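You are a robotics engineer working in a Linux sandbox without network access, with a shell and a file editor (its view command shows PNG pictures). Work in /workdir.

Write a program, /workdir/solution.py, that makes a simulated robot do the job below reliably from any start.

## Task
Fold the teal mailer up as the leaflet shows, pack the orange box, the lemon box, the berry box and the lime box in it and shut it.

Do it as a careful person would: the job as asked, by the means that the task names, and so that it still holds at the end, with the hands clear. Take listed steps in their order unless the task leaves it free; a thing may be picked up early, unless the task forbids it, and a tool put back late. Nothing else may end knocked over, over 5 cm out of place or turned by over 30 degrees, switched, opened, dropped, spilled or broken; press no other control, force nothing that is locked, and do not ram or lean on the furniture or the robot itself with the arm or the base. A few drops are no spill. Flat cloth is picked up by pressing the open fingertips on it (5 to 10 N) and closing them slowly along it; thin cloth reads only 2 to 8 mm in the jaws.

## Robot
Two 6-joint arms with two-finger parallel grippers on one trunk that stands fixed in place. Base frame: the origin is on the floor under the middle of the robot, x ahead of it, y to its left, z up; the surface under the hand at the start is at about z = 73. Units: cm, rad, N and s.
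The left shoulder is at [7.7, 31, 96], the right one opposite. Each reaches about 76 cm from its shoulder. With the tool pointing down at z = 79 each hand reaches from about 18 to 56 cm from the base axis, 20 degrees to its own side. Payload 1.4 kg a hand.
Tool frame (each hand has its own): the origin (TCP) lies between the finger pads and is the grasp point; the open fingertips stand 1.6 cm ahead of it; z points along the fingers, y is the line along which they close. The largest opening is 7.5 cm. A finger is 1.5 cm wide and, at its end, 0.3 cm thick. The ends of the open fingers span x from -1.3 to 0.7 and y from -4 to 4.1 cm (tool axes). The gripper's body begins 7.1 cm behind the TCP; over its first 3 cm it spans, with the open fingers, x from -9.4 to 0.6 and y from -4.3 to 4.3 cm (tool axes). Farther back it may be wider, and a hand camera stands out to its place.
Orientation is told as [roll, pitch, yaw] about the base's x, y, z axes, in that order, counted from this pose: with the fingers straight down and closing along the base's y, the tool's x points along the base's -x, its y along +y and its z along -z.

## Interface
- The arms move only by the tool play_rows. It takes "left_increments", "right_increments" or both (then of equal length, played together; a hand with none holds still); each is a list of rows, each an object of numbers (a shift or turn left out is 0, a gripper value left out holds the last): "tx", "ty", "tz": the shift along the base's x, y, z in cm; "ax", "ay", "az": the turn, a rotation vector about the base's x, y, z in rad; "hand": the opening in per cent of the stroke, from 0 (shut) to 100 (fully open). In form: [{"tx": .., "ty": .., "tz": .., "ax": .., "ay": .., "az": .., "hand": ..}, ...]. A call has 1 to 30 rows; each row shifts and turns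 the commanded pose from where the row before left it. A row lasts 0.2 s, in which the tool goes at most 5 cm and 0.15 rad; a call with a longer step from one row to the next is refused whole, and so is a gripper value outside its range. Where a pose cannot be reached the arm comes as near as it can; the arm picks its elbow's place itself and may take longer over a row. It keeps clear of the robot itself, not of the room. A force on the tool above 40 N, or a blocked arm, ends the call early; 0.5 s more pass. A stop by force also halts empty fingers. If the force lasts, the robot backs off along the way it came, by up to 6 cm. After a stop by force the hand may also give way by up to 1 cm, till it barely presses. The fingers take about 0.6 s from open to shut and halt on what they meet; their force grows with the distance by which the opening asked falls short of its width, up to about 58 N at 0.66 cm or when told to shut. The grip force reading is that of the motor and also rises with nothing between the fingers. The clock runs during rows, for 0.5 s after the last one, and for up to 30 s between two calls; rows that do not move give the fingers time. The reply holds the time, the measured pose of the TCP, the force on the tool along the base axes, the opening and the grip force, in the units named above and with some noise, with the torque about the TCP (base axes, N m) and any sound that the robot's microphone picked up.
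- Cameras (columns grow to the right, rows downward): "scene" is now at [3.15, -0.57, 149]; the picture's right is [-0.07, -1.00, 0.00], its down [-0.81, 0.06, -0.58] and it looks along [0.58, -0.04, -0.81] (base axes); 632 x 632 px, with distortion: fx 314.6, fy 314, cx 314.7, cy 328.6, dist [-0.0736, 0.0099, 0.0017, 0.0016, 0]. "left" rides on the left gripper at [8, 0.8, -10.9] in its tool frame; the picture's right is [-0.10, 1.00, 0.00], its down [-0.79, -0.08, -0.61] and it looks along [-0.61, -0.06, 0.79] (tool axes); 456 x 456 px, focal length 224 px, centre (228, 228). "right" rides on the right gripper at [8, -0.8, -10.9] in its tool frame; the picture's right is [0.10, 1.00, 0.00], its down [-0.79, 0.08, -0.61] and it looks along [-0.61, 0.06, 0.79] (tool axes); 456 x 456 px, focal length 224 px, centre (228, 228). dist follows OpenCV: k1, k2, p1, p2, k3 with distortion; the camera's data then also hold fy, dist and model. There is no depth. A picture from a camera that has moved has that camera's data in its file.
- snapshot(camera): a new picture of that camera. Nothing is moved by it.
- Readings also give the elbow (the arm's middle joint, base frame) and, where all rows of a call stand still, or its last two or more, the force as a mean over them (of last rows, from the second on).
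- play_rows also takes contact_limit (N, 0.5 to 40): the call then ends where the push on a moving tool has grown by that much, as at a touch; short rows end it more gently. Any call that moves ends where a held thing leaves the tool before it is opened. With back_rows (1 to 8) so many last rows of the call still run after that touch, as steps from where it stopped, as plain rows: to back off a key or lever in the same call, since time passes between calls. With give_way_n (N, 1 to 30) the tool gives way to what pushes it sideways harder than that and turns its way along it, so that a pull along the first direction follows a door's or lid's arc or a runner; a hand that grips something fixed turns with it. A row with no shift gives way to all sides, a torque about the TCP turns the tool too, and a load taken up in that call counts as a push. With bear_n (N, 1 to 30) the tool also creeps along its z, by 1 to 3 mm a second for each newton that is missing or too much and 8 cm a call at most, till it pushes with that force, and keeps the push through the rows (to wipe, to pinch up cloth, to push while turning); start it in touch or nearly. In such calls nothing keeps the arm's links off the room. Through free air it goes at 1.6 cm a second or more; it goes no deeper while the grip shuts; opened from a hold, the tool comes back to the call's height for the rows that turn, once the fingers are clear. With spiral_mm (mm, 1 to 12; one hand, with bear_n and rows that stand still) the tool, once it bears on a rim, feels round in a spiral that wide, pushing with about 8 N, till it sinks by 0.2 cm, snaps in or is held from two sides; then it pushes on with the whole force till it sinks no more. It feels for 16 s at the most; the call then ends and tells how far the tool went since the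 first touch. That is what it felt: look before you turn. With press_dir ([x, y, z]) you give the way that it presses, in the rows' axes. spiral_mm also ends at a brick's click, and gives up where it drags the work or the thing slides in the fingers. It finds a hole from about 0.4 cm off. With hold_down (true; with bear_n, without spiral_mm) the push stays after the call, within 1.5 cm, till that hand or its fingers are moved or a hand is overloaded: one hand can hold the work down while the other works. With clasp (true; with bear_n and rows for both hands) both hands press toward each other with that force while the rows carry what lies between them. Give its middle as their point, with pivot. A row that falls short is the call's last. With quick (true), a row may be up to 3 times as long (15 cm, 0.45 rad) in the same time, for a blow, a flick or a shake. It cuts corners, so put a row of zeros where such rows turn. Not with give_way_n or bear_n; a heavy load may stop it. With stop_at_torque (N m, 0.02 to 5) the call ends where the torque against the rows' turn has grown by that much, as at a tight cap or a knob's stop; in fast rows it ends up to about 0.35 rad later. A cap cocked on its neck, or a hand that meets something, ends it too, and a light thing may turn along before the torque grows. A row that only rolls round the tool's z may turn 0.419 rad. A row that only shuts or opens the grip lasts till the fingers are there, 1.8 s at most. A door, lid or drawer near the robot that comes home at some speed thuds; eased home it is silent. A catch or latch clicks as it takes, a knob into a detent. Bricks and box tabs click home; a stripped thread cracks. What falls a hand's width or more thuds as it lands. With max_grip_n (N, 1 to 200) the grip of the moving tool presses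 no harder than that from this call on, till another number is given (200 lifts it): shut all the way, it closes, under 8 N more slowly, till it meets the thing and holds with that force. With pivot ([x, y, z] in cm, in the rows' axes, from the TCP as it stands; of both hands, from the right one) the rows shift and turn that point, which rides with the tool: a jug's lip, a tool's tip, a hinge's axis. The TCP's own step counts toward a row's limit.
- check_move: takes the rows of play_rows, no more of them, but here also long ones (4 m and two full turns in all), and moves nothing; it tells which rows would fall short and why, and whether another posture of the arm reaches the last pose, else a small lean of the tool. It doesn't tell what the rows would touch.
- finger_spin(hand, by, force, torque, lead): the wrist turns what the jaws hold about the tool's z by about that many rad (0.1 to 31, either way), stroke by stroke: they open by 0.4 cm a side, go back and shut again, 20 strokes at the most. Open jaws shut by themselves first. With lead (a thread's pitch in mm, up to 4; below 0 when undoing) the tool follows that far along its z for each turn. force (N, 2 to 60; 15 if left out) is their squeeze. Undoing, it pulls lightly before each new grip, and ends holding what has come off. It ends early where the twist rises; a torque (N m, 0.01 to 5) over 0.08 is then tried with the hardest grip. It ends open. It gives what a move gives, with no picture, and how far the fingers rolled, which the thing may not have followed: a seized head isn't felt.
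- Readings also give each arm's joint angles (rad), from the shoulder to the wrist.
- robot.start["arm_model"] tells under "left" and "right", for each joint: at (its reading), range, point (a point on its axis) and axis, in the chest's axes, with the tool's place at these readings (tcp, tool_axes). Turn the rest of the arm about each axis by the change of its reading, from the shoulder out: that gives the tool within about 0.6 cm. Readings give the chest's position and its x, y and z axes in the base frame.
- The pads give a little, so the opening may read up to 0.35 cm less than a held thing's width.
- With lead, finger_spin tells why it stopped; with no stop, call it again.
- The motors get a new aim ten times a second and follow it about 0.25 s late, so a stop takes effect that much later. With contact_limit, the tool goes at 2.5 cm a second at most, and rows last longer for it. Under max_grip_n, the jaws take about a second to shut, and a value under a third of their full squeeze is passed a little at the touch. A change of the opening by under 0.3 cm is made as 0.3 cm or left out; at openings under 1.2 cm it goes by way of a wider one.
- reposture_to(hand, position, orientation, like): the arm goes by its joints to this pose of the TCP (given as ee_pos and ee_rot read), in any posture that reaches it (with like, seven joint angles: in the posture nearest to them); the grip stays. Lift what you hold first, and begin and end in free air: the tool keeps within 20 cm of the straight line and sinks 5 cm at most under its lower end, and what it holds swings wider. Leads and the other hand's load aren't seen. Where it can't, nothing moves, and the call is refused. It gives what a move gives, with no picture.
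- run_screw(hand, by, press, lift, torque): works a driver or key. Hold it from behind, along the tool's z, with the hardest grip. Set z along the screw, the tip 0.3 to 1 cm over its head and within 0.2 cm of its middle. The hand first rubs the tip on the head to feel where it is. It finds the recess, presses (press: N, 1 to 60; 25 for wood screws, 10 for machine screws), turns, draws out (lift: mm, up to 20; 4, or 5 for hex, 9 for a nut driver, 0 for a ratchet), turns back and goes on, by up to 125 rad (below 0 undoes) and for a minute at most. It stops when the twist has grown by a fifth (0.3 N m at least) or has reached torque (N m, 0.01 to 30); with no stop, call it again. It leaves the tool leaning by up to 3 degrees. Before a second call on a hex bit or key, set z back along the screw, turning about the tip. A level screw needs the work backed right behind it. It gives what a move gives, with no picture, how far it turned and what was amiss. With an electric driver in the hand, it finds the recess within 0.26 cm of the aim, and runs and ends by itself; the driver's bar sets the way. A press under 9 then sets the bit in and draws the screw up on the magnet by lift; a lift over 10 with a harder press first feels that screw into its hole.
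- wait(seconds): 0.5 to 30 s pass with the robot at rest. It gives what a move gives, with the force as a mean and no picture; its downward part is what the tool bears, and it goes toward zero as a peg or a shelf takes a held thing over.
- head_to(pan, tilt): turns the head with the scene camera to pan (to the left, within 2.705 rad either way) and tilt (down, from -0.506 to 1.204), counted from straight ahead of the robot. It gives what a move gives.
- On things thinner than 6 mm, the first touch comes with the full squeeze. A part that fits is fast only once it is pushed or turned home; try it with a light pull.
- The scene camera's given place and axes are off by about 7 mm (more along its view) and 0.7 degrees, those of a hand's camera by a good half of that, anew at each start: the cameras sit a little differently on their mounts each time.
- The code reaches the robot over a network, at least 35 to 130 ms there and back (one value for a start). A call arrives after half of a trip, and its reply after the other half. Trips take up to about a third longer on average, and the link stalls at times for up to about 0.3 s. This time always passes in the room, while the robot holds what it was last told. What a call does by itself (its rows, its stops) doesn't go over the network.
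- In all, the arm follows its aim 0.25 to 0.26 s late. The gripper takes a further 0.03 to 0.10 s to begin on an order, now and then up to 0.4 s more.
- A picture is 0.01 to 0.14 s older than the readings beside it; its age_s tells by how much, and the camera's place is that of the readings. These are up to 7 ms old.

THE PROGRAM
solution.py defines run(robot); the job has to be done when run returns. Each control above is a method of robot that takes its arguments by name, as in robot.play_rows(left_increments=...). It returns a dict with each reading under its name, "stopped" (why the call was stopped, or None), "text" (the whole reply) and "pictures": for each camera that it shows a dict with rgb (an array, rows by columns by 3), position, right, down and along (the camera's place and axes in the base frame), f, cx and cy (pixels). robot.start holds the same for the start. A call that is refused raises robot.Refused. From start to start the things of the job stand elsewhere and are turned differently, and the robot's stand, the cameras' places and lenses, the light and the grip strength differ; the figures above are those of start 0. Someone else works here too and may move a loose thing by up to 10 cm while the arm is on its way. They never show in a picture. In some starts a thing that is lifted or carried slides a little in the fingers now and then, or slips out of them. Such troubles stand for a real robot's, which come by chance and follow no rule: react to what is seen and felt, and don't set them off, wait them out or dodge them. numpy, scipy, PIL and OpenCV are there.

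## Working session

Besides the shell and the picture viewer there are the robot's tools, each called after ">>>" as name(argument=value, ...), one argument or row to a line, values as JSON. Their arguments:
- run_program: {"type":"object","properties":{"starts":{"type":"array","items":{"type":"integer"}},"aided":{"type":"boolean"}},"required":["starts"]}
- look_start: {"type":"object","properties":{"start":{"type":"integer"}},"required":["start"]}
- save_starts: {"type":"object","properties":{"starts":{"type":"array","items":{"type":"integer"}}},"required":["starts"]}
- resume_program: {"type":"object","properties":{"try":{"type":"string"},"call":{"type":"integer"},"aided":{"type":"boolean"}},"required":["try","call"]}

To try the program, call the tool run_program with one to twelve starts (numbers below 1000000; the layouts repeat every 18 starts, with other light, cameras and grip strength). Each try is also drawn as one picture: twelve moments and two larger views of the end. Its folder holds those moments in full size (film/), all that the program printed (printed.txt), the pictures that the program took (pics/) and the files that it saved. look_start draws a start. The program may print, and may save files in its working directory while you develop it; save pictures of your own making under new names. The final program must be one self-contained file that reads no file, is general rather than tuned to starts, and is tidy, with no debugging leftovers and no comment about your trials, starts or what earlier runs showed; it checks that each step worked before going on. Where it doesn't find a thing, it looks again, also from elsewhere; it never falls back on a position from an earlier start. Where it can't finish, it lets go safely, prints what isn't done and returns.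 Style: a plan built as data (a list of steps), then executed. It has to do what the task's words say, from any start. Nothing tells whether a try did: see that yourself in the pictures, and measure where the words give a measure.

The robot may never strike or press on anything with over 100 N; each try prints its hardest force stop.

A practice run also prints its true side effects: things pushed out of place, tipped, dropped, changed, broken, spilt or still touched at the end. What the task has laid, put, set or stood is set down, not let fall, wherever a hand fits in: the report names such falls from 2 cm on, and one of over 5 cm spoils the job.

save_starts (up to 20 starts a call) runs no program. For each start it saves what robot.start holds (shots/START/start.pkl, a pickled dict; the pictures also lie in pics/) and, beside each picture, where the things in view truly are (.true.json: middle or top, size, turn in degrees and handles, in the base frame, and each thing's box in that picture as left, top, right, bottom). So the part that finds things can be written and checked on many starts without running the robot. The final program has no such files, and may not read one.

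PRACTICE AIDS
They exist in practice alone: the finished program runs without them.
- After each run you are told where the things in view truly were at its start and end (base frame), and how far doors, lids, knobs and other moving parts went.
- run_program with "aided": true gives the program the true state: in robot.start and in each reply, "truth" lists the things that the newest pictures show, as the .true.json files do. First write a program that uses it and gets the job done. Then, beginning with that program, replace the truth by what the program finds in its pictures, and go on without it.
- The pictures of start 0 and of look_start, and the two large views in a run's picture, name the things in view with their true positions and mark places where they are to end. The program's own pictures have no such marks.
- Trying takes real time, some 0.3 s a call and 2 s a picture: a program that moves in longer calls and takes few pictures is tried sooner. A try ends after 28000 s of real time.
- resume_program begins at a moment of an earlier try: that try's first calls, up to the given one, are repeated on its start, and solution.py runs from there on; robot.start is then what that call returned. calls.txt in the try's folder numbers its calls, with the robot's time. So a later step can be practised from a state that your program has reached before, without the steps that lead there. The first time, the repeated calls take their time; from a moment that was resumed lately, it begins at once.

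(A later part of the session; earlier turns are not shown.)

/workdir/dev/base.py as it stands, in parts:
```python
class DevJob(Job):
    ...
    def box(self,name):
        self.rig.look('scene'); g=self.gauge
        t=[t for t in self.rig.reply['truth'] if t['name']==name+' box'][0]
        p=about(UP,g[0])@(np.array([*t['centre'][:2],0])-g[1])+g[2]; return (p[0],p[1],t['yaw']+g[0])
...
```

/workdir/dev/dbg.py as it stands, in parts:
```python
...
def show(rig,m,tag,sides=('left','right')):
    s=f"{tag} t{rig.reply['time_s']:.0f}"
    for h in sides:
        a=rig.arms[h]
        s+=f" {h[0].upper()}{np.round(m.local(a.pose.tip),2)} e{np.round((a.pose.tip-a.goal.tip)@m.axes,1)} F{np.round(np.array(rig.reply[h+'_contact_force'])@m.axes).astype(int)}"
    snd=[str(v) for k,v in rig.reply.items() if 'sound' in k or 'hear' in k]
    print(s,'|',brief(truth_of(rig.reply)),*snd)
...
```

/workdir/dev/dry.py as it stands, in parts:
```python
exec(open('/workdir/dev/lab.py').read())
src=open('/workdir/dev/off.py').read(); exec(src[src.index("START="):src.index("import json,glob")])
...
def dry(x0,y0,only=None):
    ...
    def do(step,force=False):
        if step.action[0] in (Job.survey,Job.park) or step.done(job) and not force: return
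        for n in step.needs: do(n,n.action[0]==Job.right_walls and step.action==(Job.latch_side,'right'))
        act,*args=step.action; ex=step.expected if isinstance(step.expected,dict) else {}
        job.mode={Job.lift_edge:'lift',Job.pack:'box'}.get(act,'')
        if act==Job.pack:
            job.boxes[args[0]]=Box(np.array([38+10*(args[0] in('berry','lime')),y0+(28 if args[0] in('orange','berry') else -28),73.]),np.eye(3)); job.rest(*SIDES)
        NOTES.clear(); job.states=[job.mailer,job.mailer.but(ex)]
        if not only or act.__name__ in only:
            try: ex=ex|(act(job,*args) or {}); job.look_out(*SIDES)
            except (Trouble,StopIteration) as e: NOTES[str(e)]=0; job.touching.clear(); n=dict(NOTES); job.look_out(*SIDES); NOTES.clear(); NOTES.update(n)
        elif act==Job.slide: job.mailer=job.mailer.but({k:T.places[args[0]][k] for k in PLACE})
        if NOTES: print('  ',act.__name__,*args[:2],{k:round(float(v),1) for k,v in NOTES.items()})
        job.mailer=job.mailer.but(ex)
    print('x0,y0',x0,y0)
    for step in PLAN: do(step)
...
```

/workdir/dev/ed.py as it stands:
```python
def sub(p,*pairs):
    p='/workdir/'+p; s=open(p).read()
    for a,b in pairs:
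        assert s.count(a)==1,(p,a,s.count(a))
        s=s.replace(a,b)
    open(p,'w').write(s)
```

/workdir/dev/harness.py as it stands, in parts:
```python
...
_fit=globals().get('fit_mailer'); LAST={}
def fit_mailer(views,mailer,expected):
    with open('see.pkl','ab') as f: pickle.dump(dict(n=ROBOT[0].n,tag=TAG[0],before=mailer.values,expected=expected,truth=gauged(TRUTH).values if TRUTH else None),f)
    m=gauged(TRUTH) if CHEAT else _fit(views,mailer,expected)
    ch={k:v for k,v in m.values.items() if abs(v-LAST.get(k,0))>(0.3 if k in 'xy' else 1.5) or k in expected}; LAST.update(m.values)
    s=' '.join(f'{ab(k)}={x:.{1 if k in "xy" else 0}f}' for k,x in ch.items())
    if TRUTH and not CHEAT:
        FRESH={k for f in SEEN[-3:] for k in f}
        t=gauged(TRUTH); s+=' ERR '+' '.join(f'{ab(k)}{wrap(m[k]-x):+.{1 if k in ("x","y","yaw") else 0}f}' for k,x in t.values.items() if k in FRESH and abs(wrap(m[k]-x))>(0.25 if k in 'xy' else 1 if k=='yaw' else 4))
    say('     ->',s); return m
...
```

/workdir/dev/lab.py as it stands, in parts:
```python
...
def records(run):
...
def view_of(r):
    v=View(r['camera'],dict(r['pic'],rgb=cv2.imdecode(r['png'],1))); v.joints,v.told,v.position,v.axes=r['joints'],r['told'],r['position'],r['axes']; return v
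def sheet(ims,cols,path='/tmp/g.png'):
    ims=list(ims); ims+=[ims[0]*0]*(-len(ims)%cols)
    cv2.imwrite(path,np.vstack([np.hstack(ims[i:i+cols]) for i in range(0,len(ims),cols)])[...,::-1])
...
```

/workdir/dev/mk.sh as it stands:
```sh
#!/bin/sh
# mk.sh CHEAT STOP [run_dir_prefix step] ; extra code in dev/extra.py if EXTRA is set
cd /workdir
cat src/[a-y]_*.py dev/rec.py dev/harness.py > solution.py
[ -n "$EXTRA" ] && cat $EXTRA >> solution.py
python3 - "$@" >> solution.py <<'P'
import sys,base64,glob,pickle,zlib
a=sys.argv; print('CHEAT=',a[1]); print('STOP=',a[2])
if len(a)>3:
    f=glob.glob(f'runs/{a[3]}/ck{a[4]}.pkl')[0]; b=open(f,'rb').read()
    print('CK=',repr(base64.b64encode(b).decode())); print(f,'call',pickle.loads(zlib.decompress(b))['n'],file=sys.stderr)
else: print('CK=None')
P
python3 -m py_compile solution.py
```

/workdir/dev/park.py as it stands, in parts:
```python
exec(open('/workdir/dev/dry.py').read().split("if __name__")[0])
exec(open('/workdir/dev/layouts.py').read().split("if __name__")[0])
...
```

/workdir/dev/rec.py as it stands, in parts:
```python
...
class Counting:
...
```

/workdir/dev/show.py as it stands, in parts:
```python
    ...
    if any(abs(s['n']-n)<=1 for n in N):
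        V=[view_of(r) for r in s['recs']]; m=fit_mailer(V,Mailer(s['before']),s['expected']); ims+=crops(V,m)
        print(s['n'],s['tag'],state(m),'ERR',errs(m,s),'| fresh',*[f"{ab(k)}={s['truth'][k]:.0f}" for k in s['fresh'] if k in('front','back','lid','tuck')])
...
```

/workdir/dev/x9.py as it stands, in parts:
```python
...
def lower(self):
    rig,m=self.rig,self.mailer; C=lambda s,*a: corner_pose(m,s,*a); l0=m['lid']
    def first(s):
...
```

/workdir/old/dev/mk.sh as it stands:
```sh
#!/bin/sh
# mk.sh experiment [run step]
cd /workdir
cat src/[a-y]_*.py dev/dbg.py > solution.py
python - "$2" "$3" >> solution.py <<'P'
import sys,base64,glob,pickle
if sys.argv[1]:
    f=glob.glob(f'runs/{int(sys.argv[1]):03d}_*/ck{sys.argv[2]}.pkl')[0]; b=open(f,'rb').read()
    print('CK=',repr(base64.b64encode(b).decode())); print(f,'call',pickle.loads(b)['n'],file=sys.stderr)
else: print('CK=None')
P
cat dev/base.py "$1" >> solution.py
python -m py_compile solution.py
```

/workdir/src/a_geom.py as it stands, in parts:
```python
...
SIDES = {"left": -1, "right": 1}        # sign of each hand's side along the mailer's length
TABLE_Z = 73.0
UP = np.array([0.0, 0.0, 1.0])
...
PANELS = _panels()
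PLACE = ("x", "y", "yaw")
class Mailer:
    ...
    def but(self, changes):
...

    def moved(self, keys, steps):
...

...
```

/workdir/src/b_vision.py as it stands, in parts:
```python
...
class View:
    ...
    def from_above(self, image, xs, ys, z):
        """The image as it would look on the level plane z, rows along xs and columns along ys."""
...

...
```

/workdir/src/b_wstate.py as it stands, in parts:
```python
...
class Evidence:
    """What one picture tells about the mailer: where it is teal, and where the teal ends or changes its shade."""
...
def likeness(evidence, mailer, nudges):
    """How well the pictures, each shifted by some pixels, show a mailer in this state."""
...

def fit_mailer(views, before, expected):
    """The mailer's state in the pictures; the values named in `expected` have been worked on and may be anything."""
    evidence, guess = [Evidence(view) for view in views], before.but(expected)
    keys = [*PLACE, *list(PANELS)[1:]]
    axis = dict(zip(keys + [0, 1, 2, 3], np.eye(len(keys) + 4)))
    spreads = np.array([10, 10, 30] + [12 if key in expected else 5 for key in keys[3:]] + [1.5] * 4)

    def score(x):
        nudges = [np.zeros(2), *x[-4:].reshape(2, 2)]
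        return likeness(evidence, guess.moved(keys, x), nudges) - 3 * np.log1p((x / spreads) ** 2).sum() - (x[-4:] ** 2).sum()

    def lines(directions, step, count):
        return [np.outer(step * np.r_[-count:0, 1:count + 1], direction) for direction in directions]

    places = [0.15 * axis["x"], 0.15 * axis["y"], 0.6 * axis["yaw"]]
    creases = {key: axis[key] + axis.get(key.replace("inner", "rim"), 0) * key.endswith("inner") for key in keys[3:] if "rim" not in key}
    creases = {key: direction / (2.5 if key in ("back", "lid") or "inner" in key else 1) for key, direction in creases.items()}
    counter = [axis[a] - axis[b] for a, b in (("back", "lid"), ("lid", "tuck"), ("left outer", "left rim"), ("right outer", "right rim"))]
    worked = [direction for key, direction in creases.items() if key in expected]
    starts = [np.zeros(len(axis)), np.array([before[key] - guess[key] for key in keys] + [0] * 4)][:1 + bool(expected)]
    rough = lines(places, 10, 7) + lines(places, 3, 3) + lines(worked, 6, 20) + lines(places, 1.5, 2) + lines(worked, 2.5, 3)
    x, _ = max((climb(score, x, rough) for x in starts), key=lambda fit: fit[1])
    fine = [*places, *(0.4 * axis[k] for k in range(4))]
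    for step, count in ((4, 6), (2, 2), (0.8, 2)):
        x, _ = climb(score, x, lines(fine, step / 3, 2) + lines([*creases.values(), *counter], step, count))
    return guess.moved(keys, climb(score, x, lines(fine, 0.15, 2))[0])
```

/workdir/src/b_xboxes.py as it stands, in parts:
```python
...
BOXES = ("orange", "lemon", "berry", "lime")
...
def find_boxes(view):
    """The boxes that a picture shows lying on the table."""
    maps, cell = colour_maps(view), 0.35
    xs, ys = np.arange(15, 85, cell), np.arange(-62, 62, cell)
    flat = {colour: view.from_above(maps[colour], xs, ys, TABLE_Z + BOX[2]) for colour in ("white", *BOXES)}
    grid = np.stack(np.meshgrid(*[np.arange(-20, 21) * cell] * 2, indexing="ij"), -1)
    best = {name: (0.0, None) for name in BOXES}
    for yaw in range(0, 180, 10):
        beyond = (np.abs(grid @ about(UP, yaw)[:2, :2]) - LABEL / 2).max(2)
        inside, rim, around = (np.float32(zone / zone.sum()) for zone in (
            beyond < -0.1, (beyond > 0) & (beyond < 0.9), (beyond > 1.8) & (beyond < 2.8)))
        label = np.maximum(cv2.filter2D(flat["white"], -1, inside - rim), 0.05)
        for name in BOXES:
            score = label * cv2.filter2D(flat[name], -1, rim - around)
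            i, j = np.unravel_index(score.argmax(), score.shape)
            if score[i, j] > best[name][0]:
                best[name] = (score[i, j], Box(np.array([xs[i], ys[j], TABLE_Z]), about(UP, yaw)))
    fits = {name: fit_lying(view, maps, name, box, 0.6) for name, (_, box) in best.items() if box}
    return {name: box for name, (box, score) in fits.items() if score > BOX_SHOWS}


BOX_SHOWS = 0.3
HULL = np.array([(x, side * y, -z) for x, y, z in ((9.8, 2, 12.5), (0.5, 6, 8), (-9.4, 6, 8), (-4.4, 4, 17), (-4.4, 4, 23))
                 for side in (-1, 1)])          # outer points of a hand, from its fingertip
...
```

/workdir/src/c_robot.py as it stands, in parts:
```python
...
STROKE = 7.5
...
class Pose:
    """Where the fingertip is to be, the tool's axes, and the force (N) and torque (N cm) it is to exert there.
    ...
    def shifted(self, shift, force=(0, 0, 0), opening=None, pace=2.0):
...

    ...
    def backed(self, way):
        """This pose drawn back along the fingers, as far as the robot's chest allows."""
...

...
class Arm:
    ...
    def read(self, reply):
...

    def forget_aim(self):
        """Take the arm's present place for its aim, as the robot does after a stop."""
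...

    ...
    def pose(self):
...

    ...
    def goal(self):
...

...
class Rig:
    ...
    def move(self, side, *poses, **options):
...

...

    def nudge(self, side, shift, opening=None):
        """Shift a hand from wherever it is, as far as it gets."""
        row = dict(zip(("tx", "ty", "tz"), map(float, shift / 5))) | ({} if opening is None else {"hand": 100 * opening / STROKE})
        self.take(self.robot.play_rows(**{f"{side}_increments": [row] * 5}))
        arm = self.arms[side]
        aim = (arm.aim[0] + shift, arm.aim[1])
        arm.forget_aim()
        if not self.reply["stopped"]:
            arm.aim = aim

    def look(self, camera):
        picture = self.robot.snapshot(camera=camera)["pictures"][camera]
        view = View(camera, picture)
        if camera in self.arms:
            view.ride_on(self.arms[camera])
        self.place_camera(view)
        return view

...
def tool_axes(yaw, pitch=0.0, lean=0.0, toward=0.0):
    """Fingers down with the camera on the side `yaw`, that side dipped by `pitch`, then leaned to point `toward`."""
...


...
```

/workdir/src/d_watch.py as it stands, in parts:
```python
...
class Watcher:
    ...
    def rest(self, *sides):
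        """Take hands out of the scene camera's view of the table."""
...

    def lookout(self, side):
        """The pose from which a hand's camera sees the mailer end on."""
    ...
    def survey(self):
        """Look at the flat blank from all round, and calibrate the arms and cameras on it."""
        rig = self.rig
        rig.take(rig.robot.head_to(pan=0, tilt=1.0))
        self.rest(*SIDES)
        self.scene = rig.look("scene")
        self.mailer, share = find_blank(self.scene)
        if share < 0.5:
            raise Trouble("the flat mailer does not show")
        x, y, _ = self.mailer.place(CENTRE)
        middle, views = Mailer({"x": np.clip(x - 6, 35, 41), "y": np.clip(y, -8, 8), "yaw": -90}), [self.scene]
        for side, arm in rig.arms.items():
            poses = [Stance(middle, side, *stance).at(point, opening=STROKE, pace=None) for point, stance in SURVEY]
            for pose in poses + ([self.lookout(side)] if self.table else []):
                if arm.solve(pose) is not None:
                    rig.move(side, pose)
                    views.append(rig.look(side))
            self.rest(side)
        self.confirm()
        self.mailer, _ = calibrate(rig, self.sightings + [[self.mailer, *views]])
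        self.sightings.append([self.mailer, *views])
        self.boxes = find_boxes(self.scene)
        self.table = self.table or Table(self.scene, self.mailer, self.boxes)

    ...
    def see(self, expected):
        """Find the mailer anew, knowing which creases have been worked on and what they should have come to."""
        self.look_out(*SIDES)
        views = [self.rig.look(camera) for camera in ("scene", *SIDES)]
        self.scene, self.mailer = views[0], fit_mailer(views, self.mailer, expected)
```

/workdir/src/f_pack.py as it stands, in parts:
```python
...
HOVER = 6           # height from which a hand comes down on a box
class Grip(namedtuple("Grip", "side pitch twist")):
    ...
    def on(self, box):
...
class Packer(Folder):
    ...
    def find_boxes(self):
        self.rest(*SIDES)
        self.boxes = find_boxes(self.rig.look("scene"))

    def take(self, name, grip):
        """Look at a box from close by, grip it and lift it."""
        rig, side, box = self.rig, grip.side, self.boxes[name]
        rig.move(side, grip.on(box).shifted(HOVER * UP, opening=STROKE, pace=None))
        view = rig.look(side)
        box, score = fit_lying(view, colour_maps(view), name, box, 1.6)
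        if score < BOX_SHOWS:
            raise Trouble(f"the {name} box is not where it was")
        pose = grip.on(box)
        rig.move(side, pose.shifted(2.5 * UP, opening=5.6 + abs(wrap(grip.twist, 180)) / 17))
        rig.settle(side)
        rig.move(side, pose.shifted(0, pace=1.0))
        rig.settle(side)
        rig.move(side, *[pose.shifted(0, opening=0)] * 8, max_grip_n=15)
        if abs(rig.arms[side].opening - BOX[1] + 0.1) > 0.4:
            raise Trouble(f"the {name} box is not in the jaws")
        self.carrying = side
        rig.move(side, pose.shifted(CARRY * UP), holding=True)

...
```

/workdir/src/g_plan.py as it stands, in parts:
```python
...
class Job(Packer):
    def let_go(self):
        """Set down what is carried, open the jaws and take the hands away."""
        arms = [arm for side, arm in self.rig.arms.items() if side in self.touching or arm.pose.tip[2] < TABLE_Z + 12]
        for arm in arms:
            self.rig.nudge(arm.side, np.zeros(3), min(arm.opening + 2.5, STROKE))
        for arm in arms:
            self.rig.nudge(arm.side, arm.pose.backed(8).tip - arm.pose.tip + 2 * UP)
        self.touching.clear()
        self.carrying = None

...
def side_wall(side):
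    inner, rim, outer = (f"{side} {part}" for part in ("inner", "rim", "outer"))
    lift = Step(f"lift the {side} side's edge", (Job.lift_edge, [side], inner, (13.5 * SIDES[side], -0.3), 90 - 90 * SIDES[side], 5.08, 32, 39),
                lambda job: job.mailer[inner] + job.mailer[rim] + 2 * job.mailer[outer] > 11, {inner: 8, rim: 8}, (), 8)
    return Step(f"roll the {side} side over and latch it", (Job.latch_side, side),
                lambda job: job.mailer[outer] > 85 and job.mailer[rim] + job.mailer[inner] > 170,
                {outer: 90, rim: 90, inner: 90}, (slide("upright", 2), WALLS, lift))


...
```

```bash
cd /workdir; cat > /tmp/a.py <<'E'
exec(open('/workdir/dev/lab.py').read())
ims=[]; seen=set()
for r in records('076')+records('078'):
    if r['camera']=='scene' and r['tag'] in('cal','survey') and r['run'][4:] not in seen:
        seen.add(r['run'][4:]); v=view_of(r); xs,ys=np.arange(10,90,.3),np.arange(-72,60,.3)
        im=np.ascontiguousarray(v.from_above(v.rgb,xs,ys,73.)[::-1,::-1]); cv2.putText(im,r['run'],(3,14),0,.5,(255,0,0),1); ims.append(im)
sheet(ims,3)
E
python3 /tmp/a.py
```

```text
(no output)
```

View /tmp/g.png

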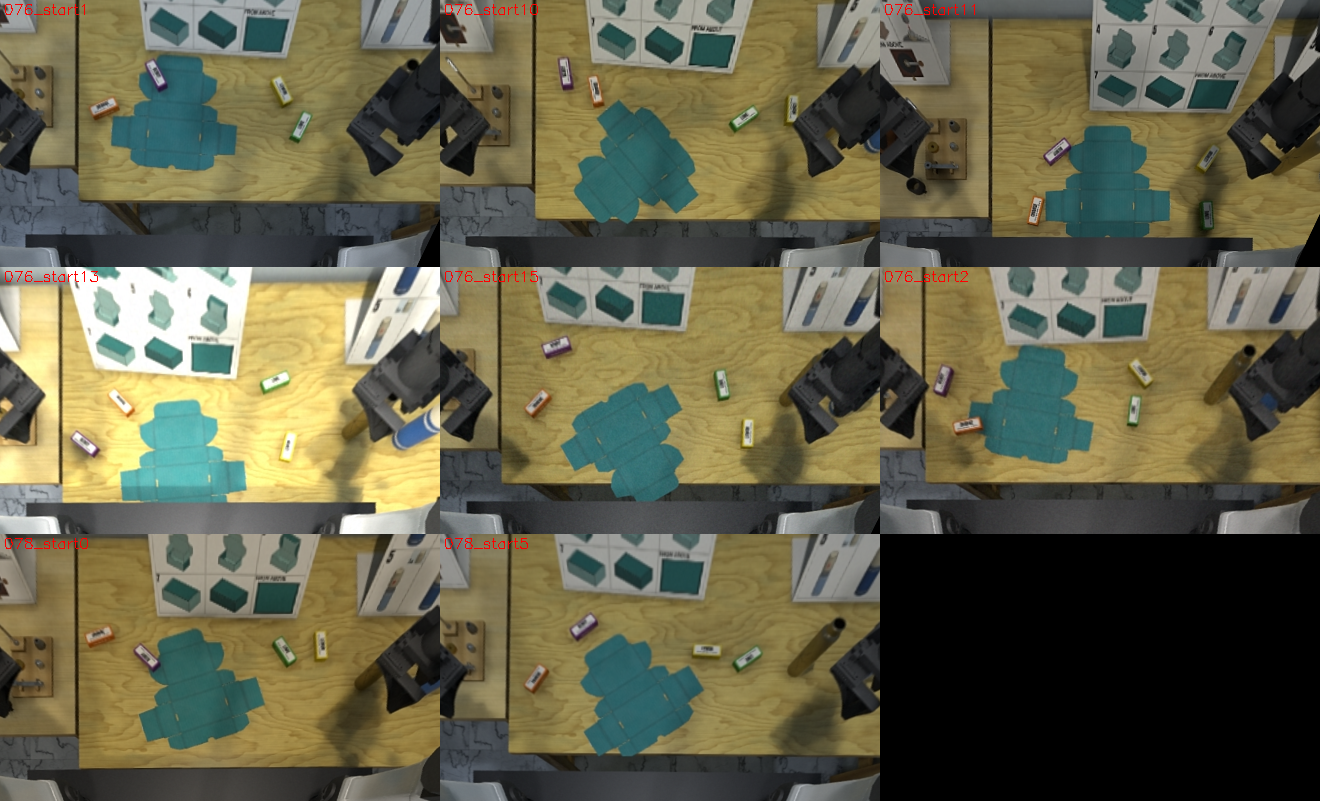

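```bash
cd /workdir; python3 - <<'E'
exec(open('/workdir/dev/ed.py').read())
sub('src/b_xboxes.py',("(-9.4, 6, 8)","(-9.4, 4.5, 8)"),
("""    return {name: box for name, (box, score) in fits.items() if score > BOX_SHOWS}
""","""    return {name: box for name, (box, score) in fits.items() if score > BOX_SHOWS and not any(
        better > score and np.linalg.norm(other.bottom - box.bottom) < 2.5 for other, better in fits.values())}
"""))
sub('src/b_wstate.py',("""def fit_mailer(views, before, expected):
    \"\"\"The mailer's state in the pictures; the values named in `expected` have been worked on and may be anything.\"\"\"
    evidence, guess = [Evidence(view) for view in views], before.but(expected)
    keys = [*PLACE, *list(PANELS)[1:]]
    axis = dict(zip(keys + [0, 1, 2, 3], np.eye(len(keys) + 4)))
    spreads = np.array([10, 10, 30] + [12 if key in expected else 5 for key in keys[3:]] + [1.5] * 4)

    def score(x):
        nudges = [np.zeros(2), *x[-4:].reshape(2, 2)]
        return likeness(evidence, guess.moved(keys, x), nudges) - 3 * np.log1p((x / spreads) ** 2).sum() - (x[-4:] ** 2).sum()

    def lines(directions, step, count):
        return [np.outer(step * np.r_[-count:0, 1:count + 1], direction) for direction in directions]
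""","""def fit_mailer(views, before, expected, fixed):
    \"\"\"The mailer's state in the pictures; the values named in `expected` have been worked on and may be anything.\"\"\"
    evidence, guess, before = [Evidence(view) for view in views], before.but(expected | fixed), before.but(fixed)
    keys = [*PLACE, *list(PANELS)[1:]]
    axis = {key: row * (key not in fixed) for key, row in zip(keys + [0, 1, 2, 3], np.eye(len(keys) + 4))}
    spreads = np.array([10, 10, 30] + [12 if key in expected else 5 for key in keys[3:]] + [1.5] * 4)

    def score(x):
        mailer, nudges = guess.moved(keys, x), [np.zeros(2), *x[-4:].reshape(2, 2)]
        if any(mailer[key] > (112 if key == "tuck" else 94) for key in keys[3:]):
            return -np.inf
        return likeness(evidence, mailer, nudges) - 3 * np.log1p((x / spreads) ** 2).sum() - (x[-4:] ** 2).sum()

    def lines(directions, step, count):
        return [np.outer(step * np.r_[-count:0, 1:count + 1], direction) for direction in directions if direction.any()]
"""))
sub('src/d_watch.py',("""        self.scene, self.mailer = views[0], fit_mailer(views, self.mailer, expected)
""","""        fixed = [f"{side} {part}" for side in self.latched for part in ("outer", "rim", "inner", "front ear", "back ear")]
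        fixed += ["front", "back"] * (len(self.latched) == 2)
        self.scene, self.mailer = views[0], fit_mailer(views, self.mailer, expected, dict.fromkeys(fixed, 90.0))
        self.latched = {side for side in SIDES if self.mailer[f"{side} outer"] > 76
                        and self.mailer[f"{side} rim"] + self.mailer[f"{side} inner"] > 150}
"""))
s=open('/workdir/src/c_robot.py').read(); a=s.index("    def nudge("); b=s.index("    def look(self, camera)")
s=s[:a]+'''    def lower(self, side):
        """Let a hand down till it touches something."""
        way = self.arms[side].pose.tip[2] - TABLE_Z - 1.2
        self.take(self.robot.play_rows(**{f"{side}_increments": [{"tz": -way / 12}] * 12}, contact_limit=6))

    def free(self, sides):
        """Open the jaws and draw the hands back from wherever they are."""
        rows = {}
        for side in sides:
            arm = self.arms[side]
            step = (arm.pose.backed(8).tip - arm.pose.tip + 2 * UP) / 5
            rows[f"{side}_increments"] = ([{"hand": 100 * min(arm.opening + 2, STROKE) / STROKE}] * 4
                                          + [dict(zip(("tx", "ty", "tz"), map(float, step)))] * 5)
        self.take(self.robot.play_rows(**rows))

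    def aim_anew(self, side):
        """Have the robot take a free hand's place for its aim."""
        self.arms[side].forget_aim()
        self.take(self.robot.reposture_to(hand=side, position=list(self.reply[f"{side}_ee_pos"]), like=list(
            self.reply[f"{side}_joint angles"]), orientation=list(self.reply[f"{side}_ee_rot"])))

'''+s[b:]
open('/workdir/src/c_robot.py','w').write(s)
sub('src/f_pack.py',("""        rig.move(side, grip.on(box).shifted(HOVER * UP, opening=STROKE, pace=None))
""","""        rig.move(side, self.lookout(side), grip.on(box).shifted(HOVER * UP, opening=STROKE, pace=None))
"""),("""        self.rest(*SIDES)
        self.boxes = find_boxes(self.rig.look("scene"))
""","""        \"\"\"Find the boxes on the table; for those that do not show, look with the hands' cameras too.\"\"\"
        self.rest(*SIDES)
        self.boxes = find_boxes(self.rig.look("scene"))
        for (x, y), side in itertools.product(((34, 26), (44, 12), (30, 38)), SIDES):
            if all(name in self.boxes or name in self.packed for name in BOXES):
                return
            self.rig.move(side, Pose([x, -y * SIDES[side], 98], tool_axes(180, 15), pace=None))
            self.boxes = find_boxes(self.rig.look("scene")) | find_boxes(self.rig.look(side)) | self.boxes
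            self.rest(side)
"""))
sub('src/g_plan.py',("""        arms = [arm for side, arm in self.rig.arms.items() if side in self.touching or arm.pose.tip[2] < TABLE_Z + 12]
        for arm in arms:
            self.rig.nudge(arm.side, np.zeros(3), min(arm.opening + 2.5, STROKE))
        for arm in arms:
            self.rig.nudge(arm.side, arm.pose.backed(8).tip - arm.pose.tip + 2 * UP)
""","""        rig = self.rig
        if self.carrying and rig.arms[self.carrying].opening > 1:
            rig.lower(self.carrying)
        sides = [side for side, arm in rig.arms.items() if side in self.touching or arm.pose.tip[2] < TABLE_Z + 12]
        if sides:
            rig.free(sides)
        for side in SIDES:
            rig.aim_anew(side)
"""),("""                lambda job: job.mailer[outer] > 85 and job.mailer[rim] + job.mailer[inner] > 170,
""","""                lambda job: side in job.latched,
"""))
sub('dev/harness.py',("def fit_mailer(views,mailer,expected):","def fit_mailer(views,mailer,expected,fixed):"),("expected=expected,","expected=expected,fixed=fixed,"),("_fit(views,mailer,expected)","_fit(views,mailer,expected,fixed)"),
("if k in FRESH and abs","if k in FRESH and k not in fixed and abs"))
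sub('dev/show.py',("s['expected'])","s['expected'],s.get('fixed',{}))"))
sub('dev/dry.py',("        job.mailer=job.mailer.but(ex)\n","        job.mailer=job.mailer.but(ex); job.latched={h for h in SIDES if job.mailer[h+' outer']>76}\n"))
E
python3 dev/park.py 10 1 3 4 11; python3 dev/dry.py "31,-5 43,2"
cat > /tmp/x.py <<'E'
def run(robot):
    job=Job(Counting(robot,0)); rig=job.rig; job.rest(*SIDES)
    def rep(t): print(t,[(rig.arms[h].pose.tip-rig.arms[h].goal.tip).round(2) for h in SIDES], rig.reply['time_s'])
    p=Pose([38,-10,84],tool_axes(-90,30),opening=0,pace=None); rig.move('right',p); rep('a')
    r=robot.play_rows(right_increments=[dict(tx=-3)]*10); rig.take(r); print(r['stopped'],r['text'][-300:])
    job.touching={'right'}; job.let_go(); rep('b'); job.rest(*SIDES); rep('c'); rig.move('right',p); rep('d')
    for (x, y), side in itertools.product(((34, 26), (44, 12), (30, 38)), SIDES):
        rig.move(side, Pose([x, -y * SIDES[side], 98], tool_axes(180, 15), pace=None)); job.rest(*SIDES) if 0 else 0
        print(x,y,side,{n:b.bottom[:2].round(1) for n,b in find_boxes(rig.look(side)).items()}); job.rest(*SIDES)
E
EXTRA=/tmp/x.py sh dev/mk.sh 0 None
```

```text
10: or:l37/0(38,24) li:r37/180(38,-33) | | le:r37/-15(48,-27)  t2
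1: or:l37/180(38,29) le:r37/0(38,-27) be:l37/-15(38,36) | |  t3
3: be:l37/15(38,30) li:r37/210(38,-33) | |  t3
4: le:r12/0(38,-27) be:l37/-30(38,30) li:r37/0(48,-29) | |  t5
11: or:l-22/180(37,23) be:l37/0(47,23) | | li:r-22/180(37,-27)  t2
x0,y0 31.0 -5.0
   crease_front {'r.body': -1.1, 'hands': 3.9}
   latch_side right {'hands': 3.7}
   latch_side left {'hands': 3.7}
   crease_tuck {'l.body': -0.0}
   tuck_in {'hands': 3.5}
x0,y0 43.0 2.0
   raise_back {'r~right wing': 1.5}
   crease_front {'r.body': -1.1, 'hands': 3.9}
   latch_side right {'hands': 3.7}
   latch_side left {'hands': 3.7}
   crease_tuck {'l.body': -0.0}
   tuck_in {'hands': 3.5}
```

>>> run_program(
  starts=[10],
  aided=true,
)

```text
start 10: the program ran to its end; ended at 57 s after 26 calls; force stops 0; side effects: none; picture: runs/096_start10/film.png
truly, at the start (base frame, cm): teal mailer middle [43.1, -2.2, 73.1], turned 40.0 degrees; orange box middle [62.1, 13.2, 73.9], turned -167.0 degrees; teal mailer inside top [42.9, -1.9, 73.2], turned 40.0 degrees; lemon box middle [56.5, -44.8, 73.9], turned 177.0 degrees; berry box middle [67.2, 22.1, 73.9], turned 8.0 degrees; lime box middle [53.9, -30.7, 73.9], turned -55.0 degrees; ring burr middle [43.5, 53.5, 74.3], turned -120.0 degrees; mill crank middle [49.0, 45.3, 76.1], turned -90.0 degrees; teal mailer left inner wall middle [30.7, -12.6, 73.1], turned to -0.0 degrees (shut 90.0, open 0.0); teal mailer left front ear middle [40.0, -14.3, 73.1], turned to -0.0 degrees (shut 90.0, open 0.0); teal mailer left wall top middle [32.8, -10.9, 73.1], turned to -0.0 degrees (shut 90.0, open 0.0); teal mailer left outer wall middle [34.9, -9.2, 73.1], turned to -0.0 degrees (shut 90.0, open 0.0); setting wheel middle [55.0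, 48.3, 74.4], turned 90.0 degrees; domed thumb nut middle [55.0, 42.0, 75.0], turned 90.0 degrees; parts board middle [55.0, 45.0, 74.1], turned -90.0 degrees; mill spindle middle [61.0, 48.5, 80.0], turned 90.0 degrees
truly, at the end (base frame, cm): teal mailer middle [43.1, -2.2, 73.1], turned 40.0 degrees; orange box middle [62.1, 13.2, 73.9], turned -167.0 degrees; teal mailer inside top [42.9, -1.9, 73.2], turned 40.0 degrees; lemon box middle [56.5, -44.8, 73.9], turned 177.0 degrees; berry box middle [67.2, 22.1, 73.9], turned 8.0 degrees; lime box middle [53.9, -30.7, 73.9], turned -55.0 degrees; cracked liner middle [49.5, -54.0, 81.7], turned 90.0 degrees; ring burr middle [43.5, 53.5, 74.3], turned -120.0 degrees; mill crank middle [49.0, 45.3, 76.1], turned -90.0 degrees; flask cup middle [47.5, -70.0, 89.6], turned -90.0 degrees; domed thumb nut middle [55.0, 42.0, 75.0], turned 90.0 degrees; teal mailer tuck flap middle [29.2, 14.4, 73.1], turned to -0.0 degrees (shut 90.0, open 0.0); setting wheel middle [55.0, 48.3, 74.4], turned 90.0 degrees; parts board middle [55.0, 45.0, 74.1], turned -90.0 degrees; teal mailer right lid wing middle [40.7, 15.1, 73.1], turned to 0.0 degrees (shut 90.0, open 0.0); teal mailer left inner wall middle [30.7, -12.6, 73.1], turned to -0.0 degrees (shut 90.0, open 0.0)
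truly, parts that move: teal mailer left inner wall turns from 90 (shut) to 0 (open) degrees: -0 at the start, -0 to -0 on the way, -0 at the end; teal mailer left front ear turns from 90 (shut) to 0 (open) degrees: -0 at the start, -0 to -0 on the way, -0 at the end; teal mailer left wall top turns from 90 (shut) to 0 (open) degrees: -0 at the start, -0 to -0 on the way, -0 at the end; teal mailer left outer wall turns from 90 (shut) to 0 (open) degrees: -0 at the start, -0 to -0 on the way, -0 at the end; teal mailer tuck flap turns from 90 (shut) to 0 (open) degrees: -0 at the start, -0 to -0 on the way, -0 at the end; teal mailer right lid wing turns from 90 (shut) to 0 (open) degrees: 0 at the start, 0 to 0 on the way, 0 at the end; teal mailer front wall turns from 90 (shut) to 0 (open) degrees: 0 at the start, 0 to 0 on the way, 0 at the end; teal mailer left back ear turns from 90 (shut) to 0 (open) degrees: 0 at the start, 0 to 0 on the way, 0 at the end
a [array([-0.06, -0.  , -0.17]), array([-0.  , -0.  , -0.27])] 4.8
None as far as the arm can: row 7 (row 7: the arm would meet the robot's body; short by 1.6 cm and 0.0 rad)
right joints allow a turn about the tool's z of: [2.793, -0.524]
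chest position: [-0.02, -0.01, 96.0]
chest axes: [[1.0, 0.0, 0.0], [0.0, 1.0, 0.0], [0.0, 0.0, 1.0]]
head pan, tilt: [-0.279, 0.988]
b [array([ 0.  ,  0.05, -0.  ]), array([0.03, 0.03, 0.02])] 11.1
c [array([ 0.02,  0.01, -0.  ]), array([ 0.33,  0.01, -0.24])] 13.6
d [array([ 0.  ,  0.05, -0.  ]), array([-0.18, -0.27, -0.41])] 16.2
34 26 left {'orange': array([64.2, 15.5]), 'berry': array([69.3, 24.5]), 'lime': array([ 56.5, -27. ])}
34 26 right {'orange': array([59.5, 12. ]), 'lemon': array([ 56.6, -43.9]), 'berry': array([63.9, 20.4]), 'lime': array([ 53.5, -30.2])}
44 12 left {'orange': array([63.9, 14.7]), 'berry': array([69.1, 24.8]), 'lime': array([ 57.2, -29.9])}
44 12 right {'orange': array([60.8, 12.7]), 'lemon': array([ 57.3, -44.3]), 'berry': array([65.6, 21.4]), 'lime': array([ 54.4, -30.3])}
30 38 left {'berry': array([66.8, 25.8]), 'lime': array([22.8, 22.2])}
30 38 right {'orange': array([58. , 10.5]), 'lemon': array([ 55.5, -44. ]), 'berry': array([62.4, 18.4]), 'lime': array([ 52.4, -30.6])}
```

```bash
cd /workdir; sh dev/mk.sh 0 None; cat > dev/sum.py <<'E'
import sys,glob,re
# sum.py run : one line per start
for d in sorted(glob.glob(f'/workdir/runs/{sys.argv[1]}*'),key=lambda d:int(d.split('start')[1])):
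    try: L=open(d+'/log.txt').read()
    except OSError: print(d,'no log'); continue
    out=[]
    for blk in re.split(r'^== ',L,flags=re.M)[1:]:
        k=blk.split()[0]; acts=re.findall(r'^\[c\d+ t\d+\] (\S+)',blk,flags=re.M)
        s=''.join({'slide':'s','park':'p','lift_edge':'L','right_walls':'W','survey':'v'}.get(a,'x') for a in acts)
        if s not in('x','v',''): out.append(f"{k}:{s}{'!'*blk.count('!!')}")
    P=open(d+'/printed.txt').read().strip().split('\n')
    print(d.split('_start')[1],' '.join(out),'|',' '.join(p for p in P if p.startswith(('FAILED','DONE','Stopped')) or 'Error' in p)[:110],re.findall(r't(\d+)\]',L)[-1:])
E
```

```text
(no output)
```

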